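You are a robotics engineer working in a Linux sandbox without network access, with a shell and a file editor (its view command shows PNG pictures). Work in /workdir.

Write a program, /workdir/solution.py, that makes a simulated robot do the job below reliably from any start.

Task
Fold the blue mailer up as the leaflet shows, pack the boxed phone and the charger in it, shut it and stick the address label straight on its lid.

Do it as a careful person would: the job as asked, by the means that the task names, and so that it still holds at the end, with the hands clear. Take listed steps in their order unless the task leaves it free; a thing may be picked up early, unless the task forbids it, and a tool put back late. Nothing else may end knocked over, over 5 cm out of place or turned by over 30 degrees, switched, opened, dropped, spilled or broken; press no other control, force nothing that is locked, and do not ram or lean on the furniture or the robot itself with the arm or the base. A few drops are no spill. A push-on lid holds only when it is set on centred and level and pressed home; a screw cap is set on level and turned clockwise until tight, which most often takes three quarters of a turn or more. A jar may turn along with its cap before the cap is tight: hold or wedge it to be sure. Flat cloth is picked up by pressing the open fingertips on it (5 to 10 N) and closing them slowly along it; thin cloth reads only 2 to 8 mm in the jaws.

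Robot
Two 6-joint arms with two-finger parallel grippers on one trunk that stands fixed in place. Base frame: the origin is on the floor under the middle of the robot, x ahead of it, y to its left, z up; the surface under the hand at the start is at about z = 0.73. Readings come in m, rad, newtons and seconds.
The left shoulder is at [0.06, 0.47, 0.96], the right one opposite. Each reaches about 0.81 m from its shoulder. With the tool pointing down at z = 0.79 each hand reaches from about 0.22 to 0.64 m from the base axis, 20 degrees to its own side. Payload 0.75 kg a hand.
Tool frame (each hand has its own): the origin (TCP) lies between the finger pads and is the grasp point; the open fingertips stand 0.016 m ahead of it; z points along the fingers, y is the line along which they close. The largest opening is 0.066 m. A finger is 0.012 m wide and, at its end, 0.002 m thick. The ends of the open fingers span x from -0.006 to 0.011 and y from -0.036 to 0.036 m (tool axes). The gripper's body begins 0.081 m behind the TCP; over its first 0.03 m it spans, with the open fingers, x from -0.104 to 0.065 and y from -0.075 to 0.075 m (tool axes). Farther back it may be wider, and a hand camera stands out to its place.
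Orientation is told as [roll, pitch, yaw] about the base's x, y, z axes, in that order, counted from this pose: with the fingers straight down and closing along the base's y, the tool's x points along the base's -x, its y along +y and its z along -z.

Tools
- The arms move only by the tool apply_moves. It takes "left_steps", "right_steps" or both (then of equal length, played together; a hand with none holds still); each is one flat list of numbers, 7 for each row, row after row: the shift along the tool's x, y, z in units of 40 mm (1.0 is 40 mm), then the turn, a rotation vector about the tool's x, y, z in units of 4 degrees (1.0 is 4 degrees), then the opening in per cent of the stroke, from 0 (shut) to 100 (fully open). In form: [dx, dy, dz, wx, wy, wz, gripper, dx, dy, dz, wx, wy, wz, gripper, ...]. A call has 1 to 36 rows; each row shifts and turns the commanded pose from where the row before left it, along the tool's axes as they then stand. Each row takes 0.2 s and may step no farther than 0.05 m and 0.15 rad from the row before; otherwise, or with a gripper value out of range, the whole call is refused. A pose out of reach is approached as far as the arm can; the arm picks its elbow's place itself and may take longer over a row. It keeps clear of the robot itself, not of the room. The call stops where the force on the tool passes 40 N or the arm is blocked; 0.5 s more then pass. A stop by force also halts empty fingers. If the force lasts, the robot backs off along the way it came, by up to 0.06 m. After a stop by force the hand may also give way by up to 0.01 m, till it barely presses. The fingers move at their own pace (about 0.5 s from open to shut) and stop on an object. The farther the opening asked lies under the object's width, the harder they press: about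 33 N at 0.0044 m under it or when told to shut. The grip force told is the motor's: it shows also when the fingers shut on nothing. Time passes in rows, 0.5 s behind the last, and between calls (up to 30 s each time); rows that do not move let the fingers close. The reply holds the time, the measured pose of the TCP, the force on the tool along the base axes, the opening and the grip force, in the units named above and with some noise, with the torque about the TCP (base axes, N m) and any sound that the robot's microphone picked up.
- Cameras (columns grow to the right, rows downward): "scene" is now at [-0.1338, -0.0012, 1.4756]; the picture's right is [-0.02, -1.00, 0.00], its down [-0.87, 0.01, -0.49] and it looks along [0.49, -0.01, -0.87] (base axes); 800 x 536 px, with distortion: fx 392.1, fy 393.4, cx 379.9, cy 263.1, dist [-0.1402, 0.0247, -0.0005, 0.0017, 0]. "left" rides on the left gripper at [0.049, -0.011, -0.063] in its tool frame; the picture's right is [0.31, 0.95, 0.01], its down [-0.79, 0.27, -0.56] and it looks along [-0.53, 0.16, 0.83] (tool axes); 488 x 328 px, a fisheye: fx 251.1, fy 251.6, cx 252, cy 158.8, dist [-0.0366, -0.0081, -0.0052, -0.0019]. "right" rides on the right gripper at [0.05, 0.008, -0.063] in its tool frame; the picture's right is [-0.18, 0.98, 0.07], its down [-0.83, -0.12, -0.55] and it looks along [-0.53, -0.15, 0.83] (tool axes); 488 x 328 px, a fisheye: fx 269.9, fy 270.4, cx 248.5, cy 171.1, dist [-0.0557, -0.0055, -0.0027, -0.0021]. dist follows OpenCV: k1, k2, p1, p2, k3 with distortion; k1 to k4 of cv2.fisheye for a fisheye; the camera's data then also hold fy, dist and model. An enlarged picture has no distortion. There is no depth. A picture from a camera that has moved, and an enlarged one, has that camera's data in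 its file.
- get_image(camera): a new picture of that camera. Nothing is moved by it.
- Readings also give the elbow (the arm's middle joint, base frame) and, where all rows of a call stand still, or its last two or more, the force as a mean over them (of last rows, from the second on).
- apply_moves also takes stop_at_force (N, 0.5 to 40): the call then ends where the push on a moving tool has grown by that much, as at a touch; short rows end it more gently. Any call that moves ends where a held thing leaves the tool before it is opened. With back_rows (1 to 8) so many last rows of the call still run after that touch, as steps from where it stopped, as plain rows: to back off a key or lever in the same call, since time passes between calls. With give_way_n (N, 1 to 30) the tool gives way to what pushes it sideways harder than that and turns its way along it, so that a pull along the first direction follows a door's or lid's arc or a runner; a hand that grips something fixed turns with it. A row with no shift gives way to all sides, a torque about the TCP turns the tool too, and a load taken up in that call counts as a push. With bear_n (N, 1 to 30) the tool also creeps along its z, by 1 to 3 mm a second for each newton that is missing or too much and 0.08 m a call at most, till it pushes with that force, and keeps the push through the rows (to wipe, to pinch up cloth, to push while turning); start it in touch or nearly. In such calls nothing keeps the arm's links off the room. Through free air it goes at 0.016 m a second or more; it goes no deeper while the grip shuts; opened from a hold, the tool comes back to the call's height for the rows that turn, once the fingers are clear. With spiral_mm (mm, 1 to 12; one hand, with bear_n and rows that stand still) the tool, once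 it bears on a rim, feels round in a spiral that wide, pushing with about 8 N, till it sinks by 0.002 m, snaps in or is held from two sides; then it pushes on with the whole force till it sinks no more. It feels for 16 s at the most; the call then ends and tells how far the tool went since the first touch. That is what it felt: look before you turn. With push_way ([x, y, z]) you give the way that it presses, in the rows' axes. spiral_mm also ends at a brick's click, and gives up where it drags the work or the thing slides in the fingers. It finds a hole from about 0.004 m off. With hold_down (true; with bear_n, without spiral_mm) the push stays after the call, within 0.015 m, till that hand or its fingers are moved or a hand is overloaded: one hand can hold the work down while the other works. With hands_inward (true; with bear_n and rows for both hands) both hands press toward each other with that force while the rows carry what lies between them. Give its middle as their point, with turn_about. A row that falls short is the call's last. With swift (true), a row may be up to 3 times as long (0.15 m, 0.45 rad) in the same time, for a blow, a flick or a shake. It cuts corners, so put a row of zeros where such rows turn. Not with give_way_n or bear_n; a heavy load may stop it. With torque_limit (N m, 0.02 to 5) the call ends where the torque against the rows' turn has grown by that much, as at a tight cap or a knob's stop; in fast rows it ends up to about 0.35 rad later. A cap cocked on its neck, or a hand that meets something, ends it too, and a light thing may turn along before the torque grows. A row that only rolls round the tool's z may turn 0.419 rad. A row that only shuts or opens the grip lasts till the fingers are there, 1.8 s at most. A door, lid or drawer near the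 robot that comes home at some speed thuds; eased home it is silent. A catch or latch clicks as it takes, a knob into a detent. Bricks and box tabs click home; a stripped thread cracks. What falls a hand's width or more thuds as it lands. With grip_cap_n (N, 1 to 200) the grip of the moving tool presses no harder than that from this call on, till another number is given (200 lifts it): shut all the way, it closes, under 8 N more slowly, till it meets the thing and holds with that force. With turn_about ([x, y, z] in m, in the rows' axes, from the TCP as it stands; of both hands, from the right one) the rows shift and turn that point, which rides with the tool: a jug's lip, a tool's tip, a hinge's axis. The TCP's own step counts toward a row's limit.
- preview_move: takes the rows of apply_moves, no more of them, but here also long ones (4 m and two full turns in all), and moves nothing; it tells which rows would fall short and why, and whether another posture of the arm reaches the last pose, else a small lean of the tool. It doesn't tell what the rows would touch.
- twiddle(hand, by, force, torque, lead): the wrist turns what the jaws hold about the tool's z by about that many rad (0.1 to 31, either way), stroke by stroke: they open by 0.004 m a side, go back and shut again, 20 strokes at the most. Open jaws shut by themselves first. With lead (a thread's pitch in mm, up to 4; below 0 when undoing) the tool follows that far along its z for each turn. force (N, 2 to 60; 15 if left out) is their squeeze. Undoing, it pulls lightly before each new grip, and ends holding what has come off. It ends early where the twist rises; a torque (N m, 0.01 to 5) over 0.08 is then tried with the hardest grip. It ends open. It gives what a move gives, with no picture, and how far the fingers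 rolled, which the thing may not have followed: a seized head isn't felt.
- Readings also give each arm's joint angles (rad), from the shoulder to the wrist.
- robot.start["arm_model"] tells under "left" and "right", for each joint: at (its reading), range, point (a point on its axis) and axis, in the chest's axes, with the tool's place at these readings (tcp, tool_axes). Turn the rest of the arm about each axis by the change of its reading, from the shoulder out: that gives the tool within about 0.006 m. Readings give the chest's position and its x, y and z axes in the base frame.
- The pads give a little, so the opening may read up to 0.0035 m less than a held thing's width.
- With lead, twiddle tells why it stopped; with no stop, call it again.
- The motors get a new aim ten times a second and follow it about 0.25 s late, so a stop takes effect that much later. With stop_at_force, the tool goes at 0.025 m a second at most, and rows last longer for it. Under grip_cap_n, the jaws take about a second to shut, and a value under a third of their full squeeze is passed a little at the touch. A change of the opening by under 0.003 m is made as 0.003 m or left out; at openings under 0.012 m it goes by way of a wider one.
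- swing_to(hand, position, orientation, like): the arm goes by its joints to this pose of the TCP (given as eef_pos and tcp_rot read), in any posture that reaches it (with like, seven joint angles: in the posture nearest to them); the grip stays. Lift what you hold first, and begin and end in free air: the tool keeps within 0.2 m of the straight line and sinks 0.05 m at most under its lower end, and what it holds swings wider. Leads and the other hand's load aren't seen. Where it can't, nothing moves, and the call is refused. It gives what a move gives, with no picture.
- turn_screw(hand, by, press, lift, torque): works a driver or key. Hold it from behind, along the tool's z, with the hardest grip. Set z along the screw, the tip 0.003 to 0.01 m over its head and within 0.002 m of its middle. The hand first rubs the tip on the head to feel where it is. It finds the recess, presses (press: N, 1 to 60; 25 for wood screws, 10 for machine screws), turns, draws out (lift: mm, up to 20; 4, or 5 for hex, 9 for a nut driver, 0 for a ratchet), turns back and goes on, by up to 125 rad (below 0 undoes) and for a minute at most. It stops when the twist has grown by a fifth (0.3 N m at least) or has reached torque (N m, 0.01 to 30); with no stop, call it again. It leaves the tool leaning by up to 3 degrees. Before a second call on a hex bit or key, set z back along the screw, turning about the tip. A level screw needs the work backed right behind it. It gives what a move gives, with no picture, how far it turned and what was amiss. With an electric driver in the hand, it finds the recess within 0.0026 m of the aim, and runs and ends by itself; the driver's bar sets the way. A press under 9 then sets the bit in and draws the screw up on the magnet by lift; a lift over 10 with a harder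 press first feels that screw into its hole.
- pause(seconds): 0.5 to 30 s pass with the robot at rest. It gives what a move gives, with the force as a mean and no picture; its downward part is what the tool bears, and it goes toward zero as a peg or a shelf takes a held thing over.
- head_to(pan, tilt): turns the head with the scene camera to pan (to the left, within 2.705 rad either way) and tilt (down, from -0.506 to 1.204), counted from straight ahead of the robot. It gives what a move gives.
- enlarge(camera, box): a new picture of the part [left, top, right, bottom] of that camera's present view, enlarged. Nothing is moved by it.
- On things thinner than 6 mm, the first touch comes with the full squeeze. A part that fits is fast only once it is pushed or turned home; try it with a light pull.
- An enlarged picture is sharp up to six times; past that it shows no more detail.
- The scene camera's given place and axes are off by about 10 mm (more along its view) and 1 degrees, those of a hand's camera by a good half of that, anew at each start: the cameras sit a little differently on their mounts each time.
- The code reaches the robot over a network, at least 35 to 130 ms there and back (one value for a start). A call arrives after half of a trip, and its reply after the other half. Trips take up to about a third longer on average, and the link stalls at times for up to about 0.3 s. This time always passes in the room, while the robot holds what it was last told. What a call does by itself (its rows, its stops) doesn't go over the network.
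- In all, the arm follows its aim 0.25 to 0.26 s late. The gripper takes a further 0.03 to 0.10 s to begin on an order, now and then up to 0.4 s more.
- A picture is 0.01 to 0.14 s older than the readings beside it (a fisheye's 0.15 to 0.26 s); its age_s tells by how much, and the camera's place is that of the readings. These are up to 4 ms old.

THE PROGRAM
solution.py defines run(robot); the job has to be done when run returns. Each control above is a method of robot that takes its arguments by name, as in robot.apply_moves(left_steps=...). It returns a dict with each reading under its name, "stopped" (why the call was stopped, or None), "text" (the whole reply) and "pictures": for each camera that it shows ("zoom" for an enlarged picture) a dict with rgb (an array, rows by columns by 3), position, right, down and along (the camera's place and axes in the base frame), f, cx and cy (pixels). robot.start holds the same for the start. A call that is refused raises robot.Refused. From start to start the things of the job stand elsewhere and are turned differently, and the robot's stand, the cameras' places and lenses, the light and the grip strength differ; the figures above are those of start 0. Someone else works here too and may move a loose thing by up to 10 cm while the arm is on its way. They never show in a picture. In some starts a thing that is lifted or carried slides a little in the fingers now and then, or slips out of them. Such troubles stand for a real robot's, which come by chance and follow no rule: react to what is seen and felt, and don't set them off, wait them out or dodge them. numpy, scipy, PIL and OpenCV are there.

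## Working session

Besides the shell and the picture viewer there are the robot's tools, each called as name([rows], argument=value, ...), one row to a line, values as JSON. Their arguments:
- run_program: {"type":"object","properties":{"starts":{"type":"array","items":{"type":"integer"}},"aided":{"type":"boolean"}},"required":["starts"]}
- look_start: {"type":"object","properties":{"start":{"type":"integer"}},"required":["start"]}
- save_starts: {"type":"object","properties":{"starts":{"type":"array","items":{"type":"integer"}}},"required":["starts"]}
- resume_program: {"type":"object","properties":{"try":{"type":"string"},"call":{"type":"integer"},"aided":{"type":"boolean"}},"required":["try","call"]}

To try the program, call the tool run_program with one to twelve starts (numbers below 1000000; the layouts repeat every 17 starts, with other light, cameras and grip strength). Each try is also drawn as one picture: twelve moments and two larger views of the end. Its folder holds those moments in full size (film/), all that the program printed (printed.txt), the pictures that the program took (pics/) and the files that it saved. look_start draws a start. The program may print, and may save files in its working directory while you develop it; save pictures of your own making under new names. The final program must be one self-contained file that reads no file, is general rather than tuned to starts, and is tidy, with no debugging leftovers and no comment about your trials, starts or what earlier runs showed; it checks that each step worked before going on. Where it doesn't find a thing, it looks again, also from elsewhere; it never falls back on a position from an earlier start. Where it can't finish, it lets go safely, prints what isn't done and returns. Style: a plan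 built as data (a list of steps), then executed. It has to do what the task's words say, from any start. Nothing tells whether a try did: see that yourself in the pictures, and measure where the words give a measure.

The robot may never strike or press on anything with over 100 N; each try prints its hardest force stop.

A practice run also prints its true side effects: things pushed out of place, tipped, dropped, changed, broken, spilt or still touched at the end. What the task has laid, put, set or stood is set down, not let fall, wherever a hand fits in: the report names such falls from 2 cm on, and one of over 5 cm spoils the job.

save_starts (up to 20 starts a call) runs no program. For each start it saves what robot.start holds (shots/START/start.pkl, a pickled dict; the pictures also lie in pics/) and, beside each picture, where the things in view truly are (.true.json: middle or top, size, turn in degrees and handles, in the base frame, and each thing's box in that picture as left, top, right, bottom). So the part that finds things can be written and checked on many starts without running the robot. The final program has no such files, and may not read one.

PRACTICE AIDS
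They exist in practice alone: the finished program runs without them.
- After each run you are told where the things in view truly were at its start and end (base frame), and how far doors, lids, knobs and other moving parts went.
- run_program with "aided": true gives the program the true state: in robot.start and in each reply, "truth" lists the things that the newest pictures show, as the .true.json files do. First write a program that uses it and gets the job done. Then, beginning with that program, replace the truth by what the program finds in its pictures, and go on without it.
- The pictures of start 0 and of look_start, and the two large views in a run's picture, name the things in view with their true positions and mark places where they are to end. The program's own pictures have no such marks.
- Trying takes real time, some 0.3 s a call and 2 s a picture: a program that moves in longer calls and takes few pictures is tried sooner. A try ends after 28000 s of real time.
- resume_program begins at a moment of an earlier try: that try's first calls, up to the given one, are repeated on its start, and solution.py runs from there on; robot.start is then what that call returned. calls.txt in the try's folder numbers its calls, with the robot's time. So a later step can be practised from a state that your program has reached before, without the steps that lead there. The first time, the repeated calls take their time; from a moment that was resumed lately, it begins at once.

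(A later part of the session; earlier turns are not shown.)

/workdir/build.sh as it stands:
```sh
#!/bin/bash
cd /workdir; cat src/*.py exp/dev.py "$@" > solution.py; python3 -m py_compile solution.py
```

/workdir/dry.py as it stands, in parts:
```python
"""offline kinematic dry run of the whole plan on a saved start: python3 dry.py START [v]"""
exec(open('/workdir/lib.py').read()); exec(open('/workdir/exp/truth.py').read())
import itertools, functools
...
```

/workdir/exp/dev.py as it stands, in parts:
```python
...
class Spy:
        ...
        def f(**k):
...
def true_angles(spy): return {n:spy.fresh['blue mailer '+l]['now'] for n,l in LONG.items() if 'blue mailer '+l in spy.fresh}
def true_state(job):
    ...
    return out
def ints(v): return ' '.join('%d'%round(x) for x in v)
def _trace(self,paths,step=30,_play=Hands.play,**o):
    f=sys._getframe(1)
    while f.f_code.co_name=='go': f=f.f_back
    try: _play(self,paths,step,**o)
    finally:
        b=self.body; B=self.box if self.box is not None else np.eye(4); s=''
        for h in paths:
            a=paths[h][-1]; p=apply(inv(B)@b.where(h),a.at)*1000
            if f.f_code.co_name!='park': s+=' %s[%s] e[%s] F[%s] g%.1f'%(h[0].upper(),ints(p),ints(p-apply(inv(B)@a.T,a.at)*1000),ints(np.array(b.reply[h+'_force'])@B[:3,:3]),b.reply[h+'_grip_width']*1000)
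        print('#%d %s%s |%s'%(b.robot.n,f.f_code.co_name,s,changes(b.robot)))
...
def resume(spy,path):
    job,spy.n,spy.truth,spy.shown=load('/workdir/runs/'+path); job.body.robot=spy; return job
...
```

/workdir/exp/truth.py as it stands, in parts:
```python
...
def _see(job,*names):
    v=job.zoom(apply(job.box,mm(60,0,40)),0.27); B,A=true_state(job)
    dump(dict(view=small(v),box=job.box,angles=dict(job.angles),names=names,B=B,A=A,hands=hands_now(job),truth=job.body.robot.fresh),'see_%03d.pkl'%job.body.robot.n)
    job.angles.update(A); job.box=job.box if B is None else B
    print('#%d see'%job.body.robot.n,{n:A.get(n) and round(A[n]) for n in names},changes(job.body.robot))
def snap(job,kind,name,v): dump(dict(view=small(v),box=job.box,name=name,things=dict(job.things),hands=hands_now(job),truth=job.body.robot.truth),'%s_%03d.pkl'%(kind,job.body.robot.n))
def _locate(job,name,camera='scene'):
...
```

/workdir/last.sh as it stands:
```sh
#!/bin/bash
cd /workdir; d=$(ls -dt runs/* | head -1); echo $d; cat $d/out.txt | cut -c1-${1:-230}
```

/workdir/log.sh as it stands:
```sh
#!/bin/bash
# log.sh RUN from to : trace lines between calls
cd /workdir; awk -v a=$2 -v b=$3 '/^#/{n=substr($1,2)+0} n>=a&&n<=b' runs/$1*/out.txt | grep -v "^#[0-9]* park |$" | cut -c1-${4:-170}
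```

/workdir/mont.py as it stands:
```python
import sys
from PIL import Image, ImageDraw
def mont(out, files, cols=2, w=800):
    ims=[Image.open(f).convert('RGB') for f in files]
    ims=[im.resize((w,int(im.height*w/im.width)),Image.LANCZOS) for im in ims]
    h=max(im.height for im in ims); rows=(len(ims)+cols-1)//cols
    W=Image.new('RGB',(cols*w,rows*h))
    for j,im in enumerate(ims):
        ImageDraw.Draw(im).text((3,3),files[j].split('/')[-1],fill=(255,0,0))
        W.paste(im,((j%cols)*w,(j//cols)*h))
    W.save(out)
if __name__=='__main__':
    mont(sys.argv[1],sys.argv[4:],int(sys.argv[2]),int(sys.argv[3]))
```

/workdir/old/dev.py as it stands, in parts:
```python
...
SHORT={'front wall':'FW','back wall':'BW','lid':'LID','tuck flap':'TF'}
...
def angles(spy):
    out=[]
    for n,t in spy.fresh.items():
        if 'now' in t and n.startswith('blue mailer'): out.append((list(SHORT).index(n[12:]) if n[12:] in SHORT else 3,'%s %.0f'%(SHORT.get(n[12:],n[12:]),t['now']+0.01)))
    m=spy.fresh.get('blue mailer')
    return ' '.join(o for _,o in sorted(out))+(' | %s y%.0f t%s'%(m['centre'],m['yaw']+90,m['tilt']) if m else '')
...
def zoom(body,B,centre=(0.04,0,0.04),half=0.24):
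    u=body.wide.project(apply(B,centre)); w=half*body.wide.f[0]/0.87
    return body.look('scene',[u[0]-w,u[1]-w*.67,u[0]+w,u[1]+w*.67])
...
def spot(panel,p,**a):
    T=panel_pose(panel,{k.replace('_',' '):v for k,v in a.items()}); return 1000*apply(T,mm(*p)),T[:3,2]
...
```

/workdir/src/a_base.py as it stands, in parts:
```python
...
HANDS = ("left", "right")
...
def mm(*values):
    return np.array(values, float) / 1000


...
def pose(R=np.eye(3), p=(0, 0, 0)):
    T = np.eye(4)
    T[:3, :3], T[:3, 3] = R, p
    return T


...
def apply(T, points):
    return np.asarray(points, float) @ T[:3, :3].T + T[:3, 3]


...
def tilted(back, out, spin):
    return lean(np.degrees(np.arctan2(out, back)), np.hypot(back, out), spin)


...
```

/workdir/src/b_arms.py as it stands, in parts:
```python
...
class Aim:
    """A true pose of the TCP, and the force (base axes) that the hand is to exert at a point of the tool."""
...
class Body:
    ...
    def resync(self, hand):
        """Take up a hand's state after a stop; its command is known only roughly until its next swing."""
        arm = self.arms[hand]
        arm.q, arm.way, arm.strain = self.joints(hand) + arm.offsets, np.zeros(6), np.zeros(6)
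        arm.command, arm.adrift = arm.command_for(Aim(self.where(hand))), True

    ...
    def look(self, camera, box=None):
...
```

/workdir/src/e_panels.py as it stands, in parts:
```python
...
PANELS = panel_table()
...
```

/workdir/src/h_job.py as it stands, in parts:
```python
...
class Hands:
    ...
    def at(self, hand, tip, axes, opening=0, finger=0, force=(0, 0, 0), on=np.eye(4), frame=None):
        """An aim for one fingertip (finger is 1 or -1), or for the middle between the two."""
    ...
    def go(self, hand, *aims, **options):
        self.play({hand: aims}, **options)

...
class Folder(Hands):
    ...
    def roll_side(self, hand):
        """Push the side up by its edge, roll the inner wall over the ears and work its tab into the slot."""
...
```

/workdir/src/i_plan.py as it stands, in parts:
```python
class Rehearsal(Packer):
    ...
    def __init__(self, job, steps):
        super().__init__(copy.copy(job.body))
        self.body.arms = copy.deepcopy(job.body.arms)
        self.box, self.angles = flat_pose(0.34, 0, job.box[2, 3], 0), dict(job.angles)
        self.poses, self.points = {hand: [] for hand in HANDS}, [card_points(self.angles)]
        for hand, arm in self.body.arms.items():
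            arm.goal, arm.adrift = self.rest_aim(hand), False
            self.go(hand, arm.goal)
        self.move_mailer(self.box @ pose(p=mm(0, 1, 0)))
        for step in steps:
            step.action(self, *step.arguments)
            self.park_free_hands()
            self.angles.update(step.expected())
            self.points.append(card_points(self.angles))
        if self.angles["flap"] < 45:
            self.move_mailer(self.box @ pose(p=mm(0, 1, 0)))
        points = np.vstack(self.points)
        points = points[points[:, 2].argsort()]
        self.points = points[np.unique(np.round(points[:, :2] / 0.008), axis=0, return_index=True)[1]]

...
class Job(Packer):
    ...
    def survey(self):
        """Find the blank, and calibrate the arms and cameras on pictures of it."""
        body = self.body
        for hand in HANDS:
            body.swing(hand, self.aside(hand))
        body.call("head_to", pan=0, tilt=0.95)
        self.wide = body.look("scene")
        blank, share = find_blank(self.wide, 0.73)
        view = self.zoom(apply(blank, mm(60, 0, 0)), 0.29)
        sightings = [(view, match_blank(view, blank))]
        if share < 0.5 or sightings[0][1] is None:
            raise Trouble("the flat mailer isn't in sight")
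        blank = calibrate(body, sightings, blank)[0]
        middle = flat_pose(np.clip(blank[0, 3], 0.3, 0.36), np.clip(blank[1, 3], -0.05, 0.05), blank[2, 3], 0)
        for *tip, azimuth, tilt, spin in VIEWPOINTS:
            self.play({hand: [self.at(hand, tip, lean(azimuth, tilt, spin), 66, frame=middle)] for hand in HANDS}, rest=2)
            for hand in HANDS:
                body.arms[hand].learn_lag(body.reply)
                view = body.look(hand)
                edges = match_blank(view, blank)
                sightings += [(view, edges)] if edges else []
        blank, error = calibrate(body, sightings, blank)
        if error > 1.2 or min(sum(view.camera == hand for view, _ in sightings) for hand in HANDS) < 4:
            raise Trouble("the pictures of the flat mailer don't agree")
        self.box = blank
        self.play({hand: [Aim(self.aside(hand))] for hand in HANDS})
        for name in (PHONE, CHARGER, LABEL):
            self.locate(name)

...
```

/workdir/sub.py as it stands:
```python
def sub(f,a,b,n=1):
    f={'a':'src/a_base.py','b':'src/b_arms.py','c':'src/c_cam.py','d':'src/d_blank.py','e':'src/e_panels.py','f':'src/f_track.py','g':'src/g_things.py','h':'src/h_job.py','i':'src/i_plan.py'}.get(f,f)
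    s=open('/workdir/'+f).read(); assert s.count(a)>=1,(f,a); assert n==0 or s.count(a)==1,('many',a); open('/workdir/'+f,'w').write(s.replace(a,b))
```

```bash
cd /workdir; sed -n 31,83p exp/s1.py | cut -c1-240; ls runs | tail -22 | tr '\n' ' '; grep -h "Low\|Row" runs/04[0-4]_start8/out.txt | cut -c1-150 | tail -42
```

```text
def side(job,h,x=-18):
    H=h[0].upper(); N=(H+'ow',H+'wt',H+'iw',H+'fe',H+'be','BW'); job.touch=[h+' inner',h+' outer',h+' top']
    def ang(a,f=0):
        job.angles.update({h+' outer':a,h+' top':f/2,h+' inner':f/2}); return {'left outer':a,'left top':f/2,'left inner':f/2}
    R=tilted(-3,10,0); fi=-np.sign(R[1,1])
    def A(a,f,low,F=4,off=0):
        T=panel_pose('left inner',ang(a,f)); R=tilted(-3-a/15,10,0); p=1000*apply(T,mm(x,215.1,0))+[0,2+low/7+off,-low]
        return job.at(h,p,R,0,0,[0,-F,0])
    job.go(h,job.at(h,(x,228,50),R),job.at(h,(x,224,8),R)); job.go(h,job.at(h,(x,222,3),R),job.at(h,(x,213,3),R,force=(0,-3,0)),step=4); note(job,h,'on',*N)
    for aa in(((8,22,18),(16,38,18)),((32,50,18),),((52,50,18),(72,48,18))):
        job.go(h,*[A(*a) for a in aa],step=8); note(job,h,aa[-1],*N)
    zoom(job.body,job.box)
    def B(f):
        T=panel_pose('left inner',{'left outer':90,'left top':min(0.8*f,85),'left inner':f-min(0.8*f,85)}); ang(90,f)
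        out=np.interp(f,[45,65,80,130],[10,24,24,0]); R=tilted(np.interp(f,[45,65,80,130],[-9,-7,-7,-12]),out,0)
        p=1000*apply(T,mm(x+f/18,199,0))+[0,np.interp(f,[20,90],[2,0]),0]
        g=(95.5+np.interp(f,[65,75],[12,0])-p[1])/np.cos(np.radians(out)) if f>50 else 0
        return job.at(h,p,R,min(g,66),fi,[0,-3,4*T[2,2]-2*(f>80)])
    for ff in((45,),(55,65),(75,),(90,),(105,120),(140,160),(175,)):
        job.go(h,*[B(f) for f in ff],step=6); note(job,h,ff[-1],*N)
        if ff[-1] in(75,160): zoom(job.body,job.box)
def wall_grip(job,h,g=0,F=0,z=20,**k):
    job.go(h,job.at(h,(-8-0.16*(z-20),90,z),tilted(-12,0,0),g,0,(0,0,-F)),**k)
def shift(job,h,goal):
    A=job.body.arms[h].goal; T=goal@inv(job.box)@A.T
    job.go(h,Aim(A.T,at=A.at),step=10); job.box=goal
    job.go(h,Aim(T,at=A.at),step=8); job.go(h,Aim(T,A.force,A.at))
def tip_box(job,o,angle=32):
    """o holds; box rolls toward the other side"""
    A=job.body.arms[o].goal; s=-SIDE[o]; p=mm(0,93.4*s,0); B=job.box; h=HANDS[s<0]
    def X(a): R=turn(EX,-s*a); return B@pose(R,p-R@p)@inv(B)
    def G(a,F):
        T=X(a)@A.T; return Aim(T,(0,0,-F),apply(inv(T)@B,p))
    job.go(o,G(0,0),G(angle/2,4),G(angle,4),step=12,rest=12); note(job,o,'tipped',*[h[0].upper()+k for k in('ow','wt','iw')],'FW','BW')
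    job.box=X(angle)@B; job.angles[h+' outer']=angle; zoom(job.body,B); job.box=B; job.angles[h+' outer']=10
    job.go(o,G(angle/2,0),G(0,0),A,step=12)
def ear_grip(job,h):
    def A(z,g,F=0): return job.at(h,(13-0.1*z,89.5,z),tilted(-26,0,0),g,0,(0,0,-F))
    N=('FW','BW',h[0].upper()+'fe',h[0].upper()+'be'); job.touch=['ear']
    job.go(h,job.at(h,(-15,150,100),tilted(-12,2,0),36),A(80,36),A(22,30),step=20); job.go(h,A(22,0),grip={h:0},grip_cap_n=5,rest=6); note(job,h,'light',*N)
    job.go(h,A(6,0,10),step=2,rest=2); note(job,h,'slid',*N); job.angles.update(back=90,front=90)
    job.go(h,A(6,0,10),grip_cap_n=200,rest=3); note(job,h,'hard',*N)
def flap_at(job,h,lid,flap=0,g=0,off=0,F=(0,0,0),d=33):
    A=job.at(h,(209.5+d+0.14*off,57+off,1.5),turn(EZ,-8)@lean(90,90,0),g,on=panel_pose('flap',{'back':90,'lid':lid,'flap':flap})); A.force=job.box[:3,:3]@np.array(F,float); return A
def lock(job,h):
    job.side=h; job.touch=['outer','ear','inner','top']
    for r in (-9,0,-10,0):
        job.go(h,job.at(h,(-8,90,16),tilted(-13,r,0),0,0,(0,0,-20)),step=3,rest=1); fine(job,h,('roll',r))
    wall_grip(job,h,0,0,16); wall_grip(job,h,24,0,16,rest=2); fine(job,h,'open'); wall_grip(job,h,24,0,80)
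    R=tilted(-13,0,0)
    job.go(h,job.at(h,(-10,85,80),R),job.at(h,(-10,85,68),R)); job.go(h,job.at(h,(-10,85,61),R,force=(0,0,-16)),step=3,rest=2)
    job.go(h,job.at(h,(-10,85,62),R),job.at(h,(-10,85,80),R)); fine(job,h,'seated')
def thing(job,name):
036_start8 037_start8 038_start8 039_start8 040_start8 041_start8 042_start8 043_start8 044_start8 045_start8 046_start8 047_start8 048_start8 049_start8 050_start8 051_start8 052_start8 053_start8 054_start13 054_start14 054_start5 054_start8 #256 side  L tip[-8.5 89.  21.5] e[1.3 4.8 1.9] F[0 1 2] R tip[ -25.3 -187.5  137.9] e[0.6 4.6 7.8] F[ 3  3 -2] FW 85 BW 89 LID 2 Lbe 90 Low 90 Lwt 72
#235 0  L tip[-7.8 88.9 21.5] e[-0.   2.6  2. ] F[-4  2 21] R tip[ -23.3 -164.8   69.3] e[-1.1  0.5 -2.6] F[ 3  4 -3] FW 85 BW 89 LID 2 Lfe 90 Lbe 90 
#250 1  L tip[-6.9 90.9 21.2] e[0.8 4.5 1.6] F[ 0  1 -2] R tip[-12.  -81.8  27.6] e[-1.7  6.8  6.8] F[-4 -3 19] FW 85 BW 89 LID 2 Lfe 90 Lbe 90 Low 90
#258 side  L tip[-7.8 89.1 21.5] e[-0.1  3.7  1.9] F[0 0 3] R tip[ -14.4 -151.6  148.9] e[-0.8 -0.6 -1.2] F[ 3  3 -2] FW 85 BW 88 LID 2 Lfe 90 Lbe 90 
#271 back  L tip[-62.3 241.  163.1] e[ 3.2 -2.9 12.6] F[ 4 -3 -1] R tip[120.2 -58.1 178.4] e[2.8 0.7 7.7] F[4 1 1] BW 80 LID -19 TF -3 Low 52 Lwt 49 L
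```

```bash
cd /workdir; for d in runs/03[5-9]_start8 runs/04[0-5]_start8; do grep -h "^#[0-9]* \(on\|(16\|(32\|(72\|45\|65\|75\|90\|120\|160\|175\|creased\|tipped\)" $d/out.txt | cut -c1-170 | sed "s/^/${d:5:3} /"; done | tail -48
```

```text
036 #118 120 [32 79 50] e[-0.4 -0.7  2.6] F[-3  6  1] q5 0.7 g0.0 115/85/69 [0.371, 0.001, 0.728] y3 t0
036 #131 120 [-17  85  41] e[-2.1 -0.2  3. ] F[-4  7  2] q5 0.6 g0.0 110/90/65 [0.371, 0.002, 0.728] y3 t0
036 #149 120 [ 34 -78  49] e[1.4 1.2 1.4] F[-3 -5  1] q5 0.6 g0.0 120/85/70 [0.369, 0.002, 0.728] y3 t0
036 #162 120 [-19 -82  38] e[-4.1  3.1  0.2] F[-3 -5  0] q5 0.6 g0.0 117/90/64 [0.369, 0.002, 0.728] y3 t0
037 #181 tipped [-7 90 -9] e[-6.7 -3.  -8.6] F[-4 -5  1] q5 1.5 g1.8 31/1/0/84/89 [0.371, 0.017, 0.776] y4 t31
037 #184 creased [-20 167  73] e[1.7 1.8 0.9] F[ 3 -4 -3] q5 0.5 g0.0 6/1/0/90/84/3 [0.372, 0.004, 0.728] y5 t0
037 #186 on [-19 217   4] e[-0.6  3.9  0.6] F[-5 10  3] q5 0.4 g0.0 6/0/0/?/?/90 [0.372, 0.004, 0.728] y5 t0
037 #187 (16, 38, 18) [-18 193  51] e[ 0.3 -1.6  3. ] F[-1  5 -1] q5 0.5 g0.0 10/25/17/?/?/90 [0.373, 0.003, 0.728] y5 t0
037 #188 (32, 50, 18) [-18 159  80] e[ 0.4 -1.8  4.1] F[-1  2 -2] q5 0.6 g0.0 24/41/17/79/?/90 [0.373, 0.003, 0.728] y5 t0
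037 #189 (72, 48, 18) [-19  85  98] e[-1.2 -3.4  2.5] F[-3  6  1] q5 0.7 g0.0 62/53/15/84/89/90 [0.373, 0.003, 0.728] y5 t0
037 #192 90 [-16  50  65] e[-2.9  1.  -1.2] F[-3  5  1] q5 0.9 g56.2 83/79/16/90/90/90 [0.373, 0.003, 0.728] y5 t0
037 #195 160 [-17  69  60] e[0. 0. 0.] F[-1  4  6] q5 0.9 g40.7 91/80/12/96/101/90 [0.373, 0.003, 0.728] y5 t0
037 #197 175 [-9 73 60] e[0. 0. 0.] F[0 3 3] q5 0.8 g18.4 91/84/11/98/95/89 [0.38, -0.005, 0.728] y3 t0
038 #186 on [-19 217   3] e[-0.6  4.   0.5] F[-4 10  2] q5 0.4 g0.0 6/0/0/?/?/90 [0.372, 0.004, 0.728] y5 t0
038 #187 (16, 38, 18) [-18 193  52] e[ 0.3 -1.4  3.6] F[ 0  4 -2] q5 0.5 g0.0 11/22/19/?/?/90 [0.373, 0.003, 0.728] y5 t0
038 #188 (32, 50, 18) [-18 159  79] e[ 0.2 -1.5  3.6] F[ 0  2 -2] q5 0.6 g0.0 24/38/21/79/?/90 [0.373, 0.003, 0.728] y5 t0
038 #189 (72, 48, 18) [-19  85  98] e[-1.1 -3.4  2.7] F[-2  6  1] q5 0.7 g0.0 63/50/19/84/89/90 [0.373, 0.003, 0.728] y5 t0
038 #191 45 [-18  64  96] e[-2.1  0.1  0.7] F[-4  6  1] q5 0.8 g0.0 77/48/17/87/?/90 [0.373, 0.003, 0.728] y5 t0
038 #192 65 [-18  53  83] e[-3.4 -0.   0.3] F[ 0 -1  3] q5 0.4 g59.0 87/50/17/89/89/90 [0.373, 0.003, 0.728] y5 t0
038 #193 75 [-18  50  75] e[-3.7 -0.  -0.1] F[-3  4  3] q5 0.4 g49.7 90/55/18/90/90/90 [0.373, 0.003, 0.728] y5 t0
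038 #195 90 [-17  48  61] e[-4.   0.6 -3.1] F[-3  5  3] q5 0.5 g50.0 90/76/18/90/90/90 [0.373, 0.003, 0.728] y5 t0
038 #196 120 [-15  50  41] e[-3.3 -0.8 -1.3] F[-3  5  4] q5 0.7 g44.6 90/92/30/90/90/90 [0.373, 0.003, 0.728] y5 t0
038 #197 160 [-11  69  26] e[-2.1 -2.8  2.6] F[ 0 -3  5] q5 0.8 g22.3 90/94/66/90/90/90 [0.373, 0.003, 0.728] y5 t0
038 #199 175 [-11  76  27] e[-2.9 -5.4  5.3] F[ 2 -8 -3] q5 0.8 g17.6 89/85/80/89/89/90 [0.374, 0.003, 0.729] y4 t0
040 #232 tipped [  1 -88  -3] e[ 1.3  5.7 -2.9] F[-3 10  4] q5 1.7 g8.3 30/1/0/85/90 [0.36, 0.024, 0.775] y0 t30
040 #235 creased [ -23 -164   69] e[-1.1  0.5 -2.6] F[ 3  4 -3] q5 0.6 g0.0 6/1/0/89/85 [0.359, 0.037, 0.729] y0 t0
040 #237 on [ -18 -218    0] e[ 0.2 -5.  -3. ] F[ -5 -11   3] q5 0.4 g0.0 5/1/0/?/?/89 [0.359, 0.037, 0.728] y1 t0
040 #238 (16, 38, 18) [ -17 -194   49] e[0.7 0.1 1.3] F[ 0 -4 -1] q5 0.5 g0.0 11/23/19/90/?/89 [0.359, 0.037, 0.728] y1 t0
040 #239 (32, 50, 18) [ -18 -158   77] e[0.  2.9 1.3] F[ 1 -3 -3] q5 0.6 g0.0 24/40/20/90/?/89 [0.359, 0.037, 0.728] y1 t0
040 #240 (72, 48, 18) [-20 -85  98] e[-2.2  4.   2.3] F[-2 -5  2] q5 0.8 g0.0 69/43/16/90/?/89 [0.359, 0.037, 0.728] y0 t0
040 #242 45 [-20 -63  94] e[-4.4  0.2 -1.6] F[-4 -5  2] q5 0.8 g0.0 82/42/16/90/89/89 [0.359, 0.037, 0.728] y0 t0
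040 #243 65 [-19 -52  83] e[-4.2  1.  -0.1] F[0 1 4] q5 0.5 g59.4 90/46/17/91/91/89 [0.359, 0.037, 0.728] y0 t0
040 #244 75 [-18 -51  72] e[-3.8 -0.8 -3.6] F[-3 -5  5] q5 0.4 g50.4 91/58/18/91/91/89 [0.359, 0.037, 0.728] y0 t0
040 #246 90 [-17 -48  58] e[-4.1 -0.6 -6.3] F[-3 -5  2] q5 0.5 g50.4 90/78/18/91/91/89 [0.359, 0.037, 0.728] y0 t0
040 #247 120 [-15 -49  38] e[-4.   2.  -4.3] F[-2 -5  3] q5 0.8 g44.3 90/95/27/90/91/89 [0.359, 0.037, 0.728] y0 t0
040 #248 160 [-12 -81  28] e[0. 0. 0.] F[ 0 -3 -1] q5 0.8 g22.0 90/95/63/90/91/89 [0.36, 0.038, 0.728] y1 t0
040 #250 175 [ -9 -75  29] e[-0.8  6.3  7.3] F[-2 -1 10] q5 0.8 g18.4 90/91/72/90/91/89 [0.361, 0.039, 0.728] y1 t0
042 #237 on [ -18 -218    0] e[ 0.1 -5.3 -3.3] F[ -4 -11   2] q5 0.4 g0.0 5/1/0/?/?/89 [0.359, 0.037, 0.728] y1 t0
042 #238 (16, 38, 18) [ -17 -194   49] e[0.8 0.5 1.1] F[ 0 -4 -2] q5 0.5 g0.0 11/24/19/90/?/89 [0.359, 0.037, 0.728] y1 t0
042 #239 (32, 50, 18) [ -18 -158   77] e[0.1 3.3 1.3] F[ 2 -2 -2] q5 0.6 g0.0 24/41/20/90/?/89 [0.359, 0.037, 0.728] y1 t0
042 #240 (72, 48, 18) [-20 -85  97] e[-2.   4.1  1.8] F[-2 -5  1] q5 0.8 g0.0 68/44/17/90/?/89 [0.359, 0.037, 0.728] y0 t0
042 #242 45 [-20 -63  94] e[-4.4  0.3 -1.5] F[-4 -5  1] q5 0.8 g0.0 82/43/16/90/89/89 [0.359, 0.037, 0.728] y0 t0
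042 #243 65 [-18 -52  82] e[-3.8  0.8 -0.4] F[1 1 3] q5 0.4 g59.4 90/46/17/91/91/89 [0.359, 0.037, 0.728] y0 t0
042 #244 75 [-16 -50  73] e[-2.4 -0.  -3. ] F[-3 -6  2] q5 0.4 g50.4 91/58/17/91/91/89 [0.359, 0.037, 0.728] y0 t0
042 #246 90 [-16 -47  59] e[-2.9 -0.4 -5.4] F[-1 -4  3] q5 0.5 g50.8 90/77/17/91/91/89 [0.359, 0.037, 0.728] y0 t0
042 #247 120 [-15 -50  38] e[-4.   1.8 -4.4] F[-3 -5  3] q5 0.8 g43.9 90/95/27/90/91/89 [0.359, 0.037, 0.728] y0 t0
042 #248 160 [-12 -81  28] e[0. 0. 0.] F[ 0 -3  0] q5 0.8 g21.6 90/96/62/90/91/89 [0.36, 0.039, 0.728] y1 t0
042 #250 175 [-10 -75  28] e[-1.7  6.8  6.9] F[-4 -3 19] q5 0.8 g18.7 90/92/69/90/91/89 [0.36, 0.039, 0.728] y1 t0
```

```bash
cd /workdir; ls runs/054_start8/pics | grep png | sed -n '38,60p' | tr '\n' ' '; ls runs/054_start8/film | tr '\n' ' '; sed -n 198,203p runs/054_start8/calls.txt | cut -c1-200
```

```text
182_zoom.png 194_zoom.png 207_zoom.png 214_zoom.png 237_zoom.png 253_zoom.png 281_zoom.png 290_zoom.png 318_zoom.png 328_zoom.png 355_zoom.png 00_0s.png 01_22s.png 02_74s.png 03_99s.png 04_129s.png 05_182s.png 06_238s.png 07_341s.png 08_423s.png 09_529s.png 10_734s.png 11_815s.png 198 536.1 s apply_moves
199 537.6 s apply_moves
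200 543.4 s apply_moves
201 549.0 s apply_moves
202 550.6 s apply_moves
203 552.1 s apply_moves
```

```bash
cd /workdir; ./log.sh 054_start13 66 117 | grep "prise \|| [A-Za-z]" | cut -c1-150; echo; ./log.sh 054_start14 57 214 | grep "prise \|| [A-Za-z]" | grep -v "move_mailer" | cut -c1-130
```

```text
#66 prise L[165 71 8] e[-1 0 -1] F[-3 4 2] g64.6 |
#67 prise L[164 70 6] e[-2 -1 4] F[-3 2 22] g64.6 |
#68 prise L[166 73 6] e[0 2 4] F[-8 11 23] g56.8 | box(312 -20 722 y4 t0)
#69 prise L[167 76 4] e[1 5 2] F[-4 10 21] g47.3 | lw28
#70 prise L[170 66 19] e[4 -5 16] F[3 -4 -1] g18.7 | lw9 box(312 -24 722 y4 t0)
#71 prise L[165 74 19] e[-1 3 -1] F[3 -5 -3] g65.6 |
#72 prise L[166 71 69] e[0 0 -1] F[3 -6 -2] g65.6 |
#80 raise_back L[173 102 20] e[-3 -1 0] F[1 -4 0] g1.7 | lw39 box(310 -23 721 y5 t0)
#81 swing_back L[77 108 126] e[0 -2 3] F[-2 -2 4] g1.7 | B65 L14 lw-2 box(308 -22 721 y7 t0)
#84 swing_back L[23 109 130] e[2 0 8] F[3 -1 1] g2.0 | B87 L20 lo2 lw-5 box(307 -22 724 y6 t2)
#85 swing_back L[122 111 102] e[0 2 -2] F[2 -1 -3] g1.7 | B44 L7 lw14 box(309 -20 722 y6 t0)
#86 release L[121 111 101] e[0 2 -2] F[2 -2 -4] g39.8 | B39 lw9
#87 release L[106 177 114] e[-1 0 0] F[3 -2 -5] g39.8 | box(307 -20 721 y7 t0)
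#93 move_mailer L[19 125 4] e[-1 2 2] F[-4 6 23] g0.0 R[17 -123 3] e[-3 0 1] F[-5 -4 18] g0.0 | lo0 box(308 -22 722 y7 t0)
#94 move_mailer L[90 123 4] e[-5 -1 2] F[-4 3 19] g0.0 R[67 -125 2] e[-2 -4 0] F[-2 -4 15] g0.0 | B35 L5 box(364 -13 722 y1 t0)
#99 prise L[-49 43 6] e[-2 3 -3] F[-3 4 2] g64.9 |
#100 prise L[-49 41 4] e[-1 1 2] F[1 1 20] g64.9 |
#101 prise L[-52 41 4] e[-5 1 2] F[-8 9 23] g63.6 |
#102 prise L[-49 41 0] e[-1 1 -2] F[-2 2 14] g42.5 | F7 box(366 -13 722 y1 t0)
#103 prise L[-44 37 11] e[3 -3 8] F[-4 3 0] g12.9 | box(362 -11 721 y2 t0)
#104 prise L[-48 40 20] e[0 0 0] F[5 -5 -2] g66.0 | box(364 -11 721 y2 t0)
#105 prise L[-47 41 69] e[0 1 -1] F[3 -5 -1] g66.0 |
#108 prise L[-50 43 6] e[-3 3 -3] F[-3 4 2] g64.6 |
#109 prise L[-49 40 4] e[-2 0 2] F[2 0 18] g64.6 | box(365 -13 721 y2 t0)
#110 prise L[-53 40 4] e[-5 0 2] F[-7 5 27] g62.2 |
#111 prise L[-54 38 4] e[-7 -2 2] F[-9 7 21] g55.4 | F43
#112 prise L[-44 38 10] e[3 -2 7] F[-1 0 0] g20.4 | F18 box(376 -11 721 y3 t0)
#113 prise L[-50 42 16] e[-2 2 -4] F[5 -6 -4] g66.0 |
#114 prise L[-49 40 67] e[-1 0 -3] F[2 -6 -1] g66.0 |

#57 prise L[165 70 7] e[-1 0 -2] F[-4 3 3] g64.8 |
#58 prise L[166 70 3] e[0 -1 1] F[-2 1 24] g65.2 |
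#59 prise L[166 73 3] e[0 3 1] F[-9 10 22] g63.6 |
#60 prise L[167 75 2] e[1 4 0] F[-5 8 20] g54.4 | lw32
#61 prise L[166 71 5] e[0 1 2] F[-1 0 -2] g36.4 | lw11 box(314 61 735 y-3 t0)
#62 prise L[167 71 19] e[1 0 -1] F[5 -5 -3] g66.0 |
#63 prise L[166 70 69] e[0 -1 -1] F[3 -4 -2] g66.0 |
#70 raise_back L[177 122 1] e[1 2 -2] F[-5 3 2] g36.0 | lw14
#71 raise_back L[176 101 19] e[0 -2 -1] F[3 -3 0] g2.0 | B3 lw39
#72 swing_back L[77 106 123] e[0 -4 0] F[-2 -7 4] g1.6 | B70 L11 lw-3 box(312 61 735 y-1 t0)
#73 let_go R[-28 -87 63] e[1 -1 1] F[3 5 -3] g0.0 | B68 box(312 64 735 y0 t0)
#75 swing_back L[23 110 126] e[2 0 4] F[4 -1 -2] g2.0 | B92 L14 lo2 lw-8 box(312 64 739 y0 t2)
#76 swing_back L[123 109 103] e[1 0 -1] F[4 -1 -4] g1.6 | B49 L3 lo1 lw13 box(312 64 736 y-1 t0)
#77 release L[122 109 101] e[1 0 -2] F[4 0 -4] g39.6 | B43 L2 lw6
#78 release L[107 177 113] e[1 1 -1] F[4 0 -4] g39.6 | B41 box(310 65 735 y0 t0)
#90 prise L[-47 39 7] e[0 -1 -2] F[1 -1 2] g64.8 |
#91 prise L[-48 40 2] e[-1 0 0] F[0 2 19] g64.4 |
#92 prise L[-52 40 2] e[-4 0 0] F[-9 9 23] g62.0 |
#93 prise L[-47 40 -3] e[0 0 -5] F[0 2 9] g41.2 | F8
#94 release L[-80 42 17] e[-8 0 4] F[-9 6 25] g51.6 | F5 box(373 27 740 y2 t5)
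#95 release L[-37 62 51] e[-4 8 -19] F[-1 1 -2] g54.8 | F8 B34 box(386 32 735 y2 t0)
#114 prise L[-49 40 7] e[-1 0 -2] F[0 -2 2] g64.8 |
#115 prise L[-49 41 2] e[-2 1 0] F[1 1 18] g64.4 |
#116 prise L[-53 41 2] e[-6 1 0] F[-6 5 19] g61.2 | box(363 24 735 y0 t0)
#117 prise L[-53 39 2] e[-5 -1 0] F[-8 8 19] g55.2 | F43
#118 prise L[-46 38 7] e[1 -2 4] F[-2 2 -1] g28.4 | F18 box(372 22 735 y0 t0)
#119 prise L[-47 39 20] e[1 -1 0] F[3 -5 -3] g66.0 |
#120 prise L[-48 40 68] e[0 0 -2] F[3 -5 -2] g66.0 |
#121 park | L0
#141 fold_front L[-17 43 32] e[0 1 4] F[-14 11 20] g32.0 | F136 lfe-3 rfe-3 box(367 18 735 y-2 t0)
#143 fold_front L[-62 44 39] e[2 2 -4] F[0 1 -3] g30.4 | F81 lfe-1 rfe-1
#151 hold_front L[-55 58 9] e[-3 6 -13] F[1 -2 3] g2.0 | F90 box(365 25 736 y-4 t0)
#153 release L[-51 54 19] e[1 0 -3] F[0 0 -3] g24.0 | F81 box(345 5 735 y-1 t0)
#163 pinch_wing L[148 107 81] e[2 0 -2] F[5 -2 -5] g1.6 | B36 lw24
#164 swing_back L[60 108 125] e[0 -2 -1] F[5 -3 -5] g1.6 | B83 L6 lw-1
#165 let_go R[-33 -88 80] e[-2 -1 -1] F[2 4 -2] g0.0 | box(345 7 736 y-1 t0)
#167 swing_back L[-47 109 74] e[6 0 3] F[5 -2 0] g2.0 | B138 L16 lbe-3 lw-16 box(346 9 736 y-2 t1)
#169 swing_back L[60 111 125] e[3 1 -1] F[-4 0 5] g1.6 | B84 L4 lbe-1 lw1 box(343 11 736 y-3 t1)
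#170 release L[61 111 121] e[3 1 -3] F[-3 0 3] g39.6 | B82
#178 fold_back_ear R[-4 -49 3] e[-1 0 1] F[-1 -1 19] g0.0 | B78
#180 fold_ear L[56 60 38] e[4 2 -2] F[-4 5 3] g0.0 | B61 L2 lbe162 lw55
#182 fold_ear L[19 112 87] e[2 2 -4] F[2 -3 -3] g8.0 | lbe95
#189 fold_back_ear L[1 51 2] e[4 2 0] F[-5 7 25] g0.0 | lw37
#191 fold_ear R[56 -59 39] e[0 -1 -1] F[-3 -6 2] g0.0 | rbe154
#193 fold_ear R[19 -112 92] e[-3 -1 -1] F[4 4 -3] g8.0 | rbe90
#194 park | lw39
#195 fold_back_ear L[-8 70 78] e[3 0 -2] F[3 -5 -2] g0.0 | B63 lw41 box(344 9 735 y-3 t0)
#199 hold_front R[-53 -52 21] e[-1 0 -1] F[1 3 14] g1.6 | F89 box(342 9 735 y-4 t0)
#201 fold_ear L[-26 63 36] e[-1 -1 -2] F[-3 6 1] g0.0 | lfe151
#203 fold_ear L[-20 114 80] e[3 1 -2] F[3 -4 -3] g0.0 | lfe89
#205 release R[-53 -53 23] e[-1 1 1] F[1 2 -3] g20.0 | F81
#210 hold_front L[-50 52 20] e[2 0 -2] F[1 -3 17] g1.6 | F89 B65 box(344 8 735 y-5 t0)
#212 fold_ear R[-30 -63 37] e[-5 1 -1] F[-1 -5 2] g0.0 | rfe169
#214 fold_ear R[-24 -115 80] e[-2 -1 -2] F[2 4 -2] g0.0 | rfe100
```

```bash
cd /workdir; python3 - <<'E'
from sub import sub
sub('exp/dev.py','''    try: _play(self,paths,step,**o)
''','''    if f.f_code.co_name in FINE and len(paths)==1:
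        (h,path),=paths.items()
        for a in path: _trace(self,{h:[a]},step,**o)
        return
    try:
        _play(self,paths,step,**o)
        if f.f_code.co_name=='_trace' or f.f_code.co_name in SHOW: self.zoom(apply(self.box,mm(*FOCUS[:3])),FOCUS[3]/1000)
''')
sub('exp/dev.py','def ints(v):','FINE=set(); SHOW=set(); FOCUS=[20,0,50,200]\ndef ints(v):')
sub('exp/truth.py',"B,A=true_state(job)\n","B,A=true_state(job)\n    old=dict(job.body.robot.shown)\n    for h in HANDS: old[h+' inner']=old.get(h+' inner',0)+old.pop(h+' top',0)\n    job.angles.update({n:a for n,a in old.items() if n in PANELS})\n")
sub('i','''        for hand, arm in self.body.arms.items():
            self.body.resync(hand)
            if self''','''        for hand in HANDS:
            if self''')
E
cat > exp/r.py <<'E'
def main(robot):
    job=resume(robot,'054_start8/ck_10.pkl'); FINE.add('roll_side'); FOCUS[:]=[0,-80,60,150]; job.roll_side('right')
E
./build.sh exp/truth.py exp/r.py
```

```text
(no output)
```

resume_program(try="054_start8", call=196, aided=true)

```text
start 8: the program ran to its end; ended at 561 s after 45 calls; force stops 0; side effects: post box is still touched; post box right front ear is still touched; post box left back ear is still touched; post box left side is still touched; picture: runs/055_start8/film.png
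truly, at the start (base frame, m): blue mailer middle [0.338, 0.002, 0.728], turned -83.0 degrees; boxed phone middle [0.522, 0.42, 0.735], turned -39.0 degrees; blue mailer inside top [0.342, 0.002, 0.73], turned -83.0 degrees; charger middle [0.52, 0.267, 0.736], turned -76.0 degrees; address label middle [0.505, -0.302, 0.802], turned -90.0 degrees; blue mailer left inner wall middle [0.315, 0.188, 0.728], turned to -0.0 degrees (shut 90.0, open 0.0); blue mailer left wall top middle [0.319, 0.156, 0.728], turned to -0.0 degrees (shut 90.0, open 0.0); blue mailer left outer wall middle [0.323, 0.124, 0.728], turned to -0.0 degrees (shut 90.0, open 0.0); blue mailer left back ear middle [0.403, 0.123, 0.728], turned to 0.0 degrees (shut 90.0, open 0.0); blue mailer left lid wing middle [0.484, 0.124, 0.728], turned to 0.0 degrees (shut 90.0, open 0.0); blue mailer left front ear middle [0.245, 0.103, 0.728], turned to -0.0 degrees (shut 90.0, open 0.0); blue mailer back wall middle [0.418, 0.012, 0.728], turned to -0.0 degrees (shut 90.0, open 0.0); blue mailer right front ear middle [0.273, -0.12, 0.728], turned to -0.0 degrees (shut 90.0, open 0.0); blue mailer front wall middle [0.258, -0.008, 0.728], turned to 0.0 degrees (shut 90.0, open 0.0); blue mailer right outer wall middle [0.353, -0.12, 0.728], turned to -0.0 degrees (shut 90.0, open 0.0); blue mailer lid middle [0.497, 0.021, 0.728], turned to -0.0 degrees (shut 90.0, open 0.0)
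truly, at the end (base frame, m): blue mailer middle [0.376, 0.058, 0.73], turned -92.0 degrees; boxed phone middle [0.522, 0.42, 0.735], turned -39.0 degrees; blue mailer inside top [0.38, 0.058, 0.732], turned -92.0 degrees; charger middle [0.52, 0.267, 0.736], turned -76.0 degrees; address label middle [0.505, -0.302, 0.802], turned -90.0 degrees; blue mailer right front ear middle [0.341, -0.031, 0.762], turned to 87.8 degrees (shut 90.0, open 0.0); blue mailer left back ear middle [0.407, 0.149, 0.755], turned to 87.4 degrees (shut 90.0, open 0.0); blue mailer left outer wall middle [0.38, 0.181, 0.728], turned to 1.1 degrees (shut 90.0, open 0.0); blue mailer left front ear middle [0.347, 0.151, 0.759], turned to 86.9 degrees (shut 90.0, open 0.0); blue mailer right outer wall middle [0.372, -0.064, 0.739], turned to 13.6 degrees (shut 90.0, open 0.0); blue mailer right back ear middle [0.401, -0.03, 0.759], turned to 95.5 degrees (shut 90.0, open 0.0); blue mailer right wall top middle [0.371, -0.095, 0.748], turned to 5.7 degrees (shut 90.0, open 0.0); blue mailer left wall top middle [0.381, 0.214, 0.728], turned to 0.3 degrees (shut 90.0, open 0.0); blue mailer right inner wall middle [0.37, -0.118, 0.77], turned to 26.3 degrees (shut 90.0, open 0.0); blue mailer left inner wall middle [0.382, 0.246, 0.729], turned to -0.0 degrees (shut 90.0, open 0.0); blue mailer left lid wing middle [0.419, 0.161, 0.837], turned to 21.8 degrees (shut 90.0, open 0.0)
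truly, parts that move: blue mailer left inner wall turns from 90 (shut) to 0 (open) degrees: -0 at the start, -0 to -0 on the way, -0 at the end; blue mailer left wall top turns from 90 (shut) to 0 (open) degrees: -0 at the start, -0 to 0.3 on the way, 0.3 at the end; blue mailer left outer wall turns from 90 (shut) to 0 (open) degrees: -0 at the start, -0 to 1.5 on the way, 1.1 at the end; blue mailer left back ear turns from 90 (shut) to 0 (open) degrees: 0 at the start, -6.8 to 158 on the way, 87.4 at the end; blue mailer left lid wing turns from 90 (shut) to 0 (open) degrees: 0 at the start, -16.3 to 39 on the way, 21.8 at the end; blue mailer left front ear turns from 90 (shut) to 0 (open) degrees: -0 at the start, -11.7 to 156.5 on the way, 86.9 at the end; blue mailer back wall turns from 90 (shut) to 0 (open) degrees: -0 at the start, -0 to 93.8 on the way, 92.6 at the end; blue mailer right front ear turns from 90 (shut) to 0 (open) degrees: -0 at the start, -11.7 to 156.5 on the way, 87.8 at the end
```

```bash
cd /workdir; ./last.sh 150
```

```text
runs/055_start8
#197 park |
#199 _trace R[-15 -226 65] e[3 1 0] F[0 0 1] g0.0 |
#201 _trace R[-17 -221 12] e[1 2 -1] F[-3 -3 1] g0.0 |
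#203 _trace R[-17 -221 6] e[1 -1 -1] F[-3 -4 4] g0.0 |
#205 _trace R[-16 -220 4] e[2 -8 -3] F[-2 -13 4] g0.0 | B93 box(375 58 728 y-2 t0)
#207 _trace R[-14 -216 18] e[4 -4 -3] F[2 -7 -1] g0.0 | ro14 rt2 ri2
#209 _trace R[-14 -193 50] e[4 1 2] F[1 -5 -2] g0.0 | rt17 ri25
#211 _trace R[-15 -157 80] e[3 3 4] F[-1 -5 1] g0.0 | ro30 ri36
#213 _trace R[-15 -126 91] e[3 -2 -1] F[-5 -13 2] g0.0 | L-2 lo2 ro37 rt23 ri48 rw19 box(375 58 731 y-2 t1)
#215 _trace R[-18 -83 97] e[0 4 2] F[-3 -5 1] g0.0 | lo0 box(376 58 728 y-2 t0)
#217 _trace R[-16 -61 93] e[-1 3 -2] F[-2 -5 -1] g0.0 |
#219 _trace R[-15 -56 84] e[0 2 -6] F[3 6 -2] g51.8 | ro14 rt6
#221 _trace R[-16 -52 76] e[-1 1 -7] F[2 4 -2] g59.0 | ri26
#223 _trace R[-15 -52 71] e[-1 -1 -5] F[-2 -4 2] g49.3 |
#225 _trace R[-15 -49 56] e[-2 -2 -8] F[-3 -5 0] g49.3 |
#227 _trace R[-15 -50 45] e[-2 -2 -7] F[-3 -4 1] g49.3 |
#229 _trace R[-13 -52 36] e[-2 0 -5] F[-3 -5 0] g43.6 |
#231 _trace R[-12 -59 27] e[-1 1 -4] F[-2 -5 0] g35.3 |
#233 _trace R[-9 -69 20] e[0 3 -3] F[3 6 -1] g23.4 |
#235 _trace R[-8 -79 18] e[0 3 -3] F[3 6 -2] g13.3 |
#237 _trace R[-6 -89 20] e[2 1 0] F[3 6 -2] g24.5 |
#239 _trace R[-5 -94 7] e[2 -4 -4] F[-4 -5 2] g24.5 |
#241 _trace R[-4 -89 11] e[3 1 -1] F[-1 1 -4] g1.8 | rfe88 box(376 58 730 y-2 t1)
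Traceback (most recent call last):
  File "solution.py", line 1635, in run
    try: main(Spy(robot))
         ~~~~^^^^^^^^^^^^
  File "solution.py", line 1670, in main
    job=resume(robot,'054_start8/ck_10.pkl'); FINE.add('roll_side'); FOCUS[:]=[0,-80,60,150]; job.roll_side('right')
                                                                                              ~~~~~~~~~~~~~^^^^^^^^^
  File "solution.py", line 1067, in roll_side
    self.gripped(hand, "rolled wall", 6, 12)
    ~~~~~~~~~~~~^^^^^^^^^^^^^^^^^^^^^^^^^^^^
  File "solution.py", line 729, in gripped
    raise Trouble(f"the {hand} hand has no hold on the {what}")
<run_path>.Trouble: the right hand has no hold on the rolled wall
```

```bash
cd /workdir; python3 mont.py pics/m.png 3 500 $(ls runs/055_start8/pics/*.png | sed -n 4,9p)
```

```text
(no output)
```

View /workdir/pics/m.png

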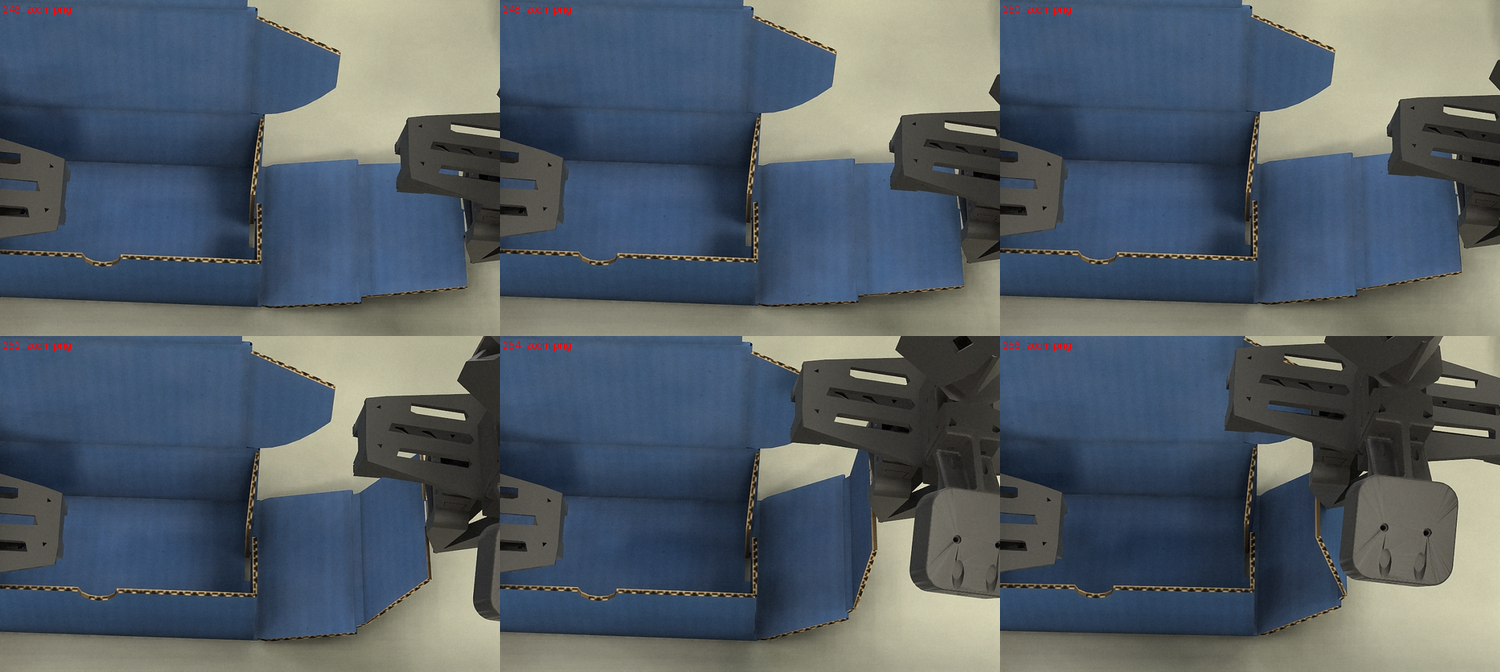

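```bash
cd /workdir; cat >> exp/dev.py <<'E'
def state(job,tag=''):
    job.body.look('scene'); job.body.look('left'); job.body.look('right'); job.zoom(apply(job.box,mm(*FOCUS[:3])),FOCUS[3]/1000)
    print('   ',tag,' '.join('%s%.0f'%(SHORT[n],a) for n,a in true_angles(job.body.robot).items()))
E
cat > exp/r.py <<'E'
def main(robot):
    job=resume(robot,'054_start8/ck_10.pkl'); FOCUS[:]=[0,-100,30,80]; hand='right'; self=job
    def lifting(outer, roll):
        place = spot("left inner", {"left outer": outer, "left inner": roll}, (-18, 215.1, 0))[0]
        return self.at(hand, place + [0, 4.5, -18], tilted(-3 - outer / 15, 10, 0), force=(0, -4, 0))
    state(job,'start')
    x, y, z = spot("left inner", {"left outer": 12, "left inner": 0}, (-18, 215.1, 0))[0]
    axes, low = tilted(-3, 10, 0), max(3, z - 18)
    self.go(hand, self.at(hand, (x, y + 14, z + 40), axes), self.at(hand, (x, y + 10, low + 5), axes))
    self.go(hand, self.at(hand, (x, y + 8, low), axes), self.at(hand, (x, y +4, low), axes, force=(0, -3, 0)), step=4)
    self.go(hand,lifting(8,22),lifting(16,38),lifting(32,50),step=8); state(job,'32')
    self.go(hand,lifting(44,50),step=8); state(job,'44')
    A=job.body.arms['left'].goal
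    job.go('left',Aim(pose(p=mm(0,0,-2))@A.T,A.force,A.at,0.007),rest=3); state(job,'relaxed')
    self.go(hand,lifting(52,50),step=8); state(job,'52')
    self.go(hand,lifting(72,48),step=8); state(job,'72')
E
./build.sh exp/truth.py exp/r.py
```

```text
(no output)
```

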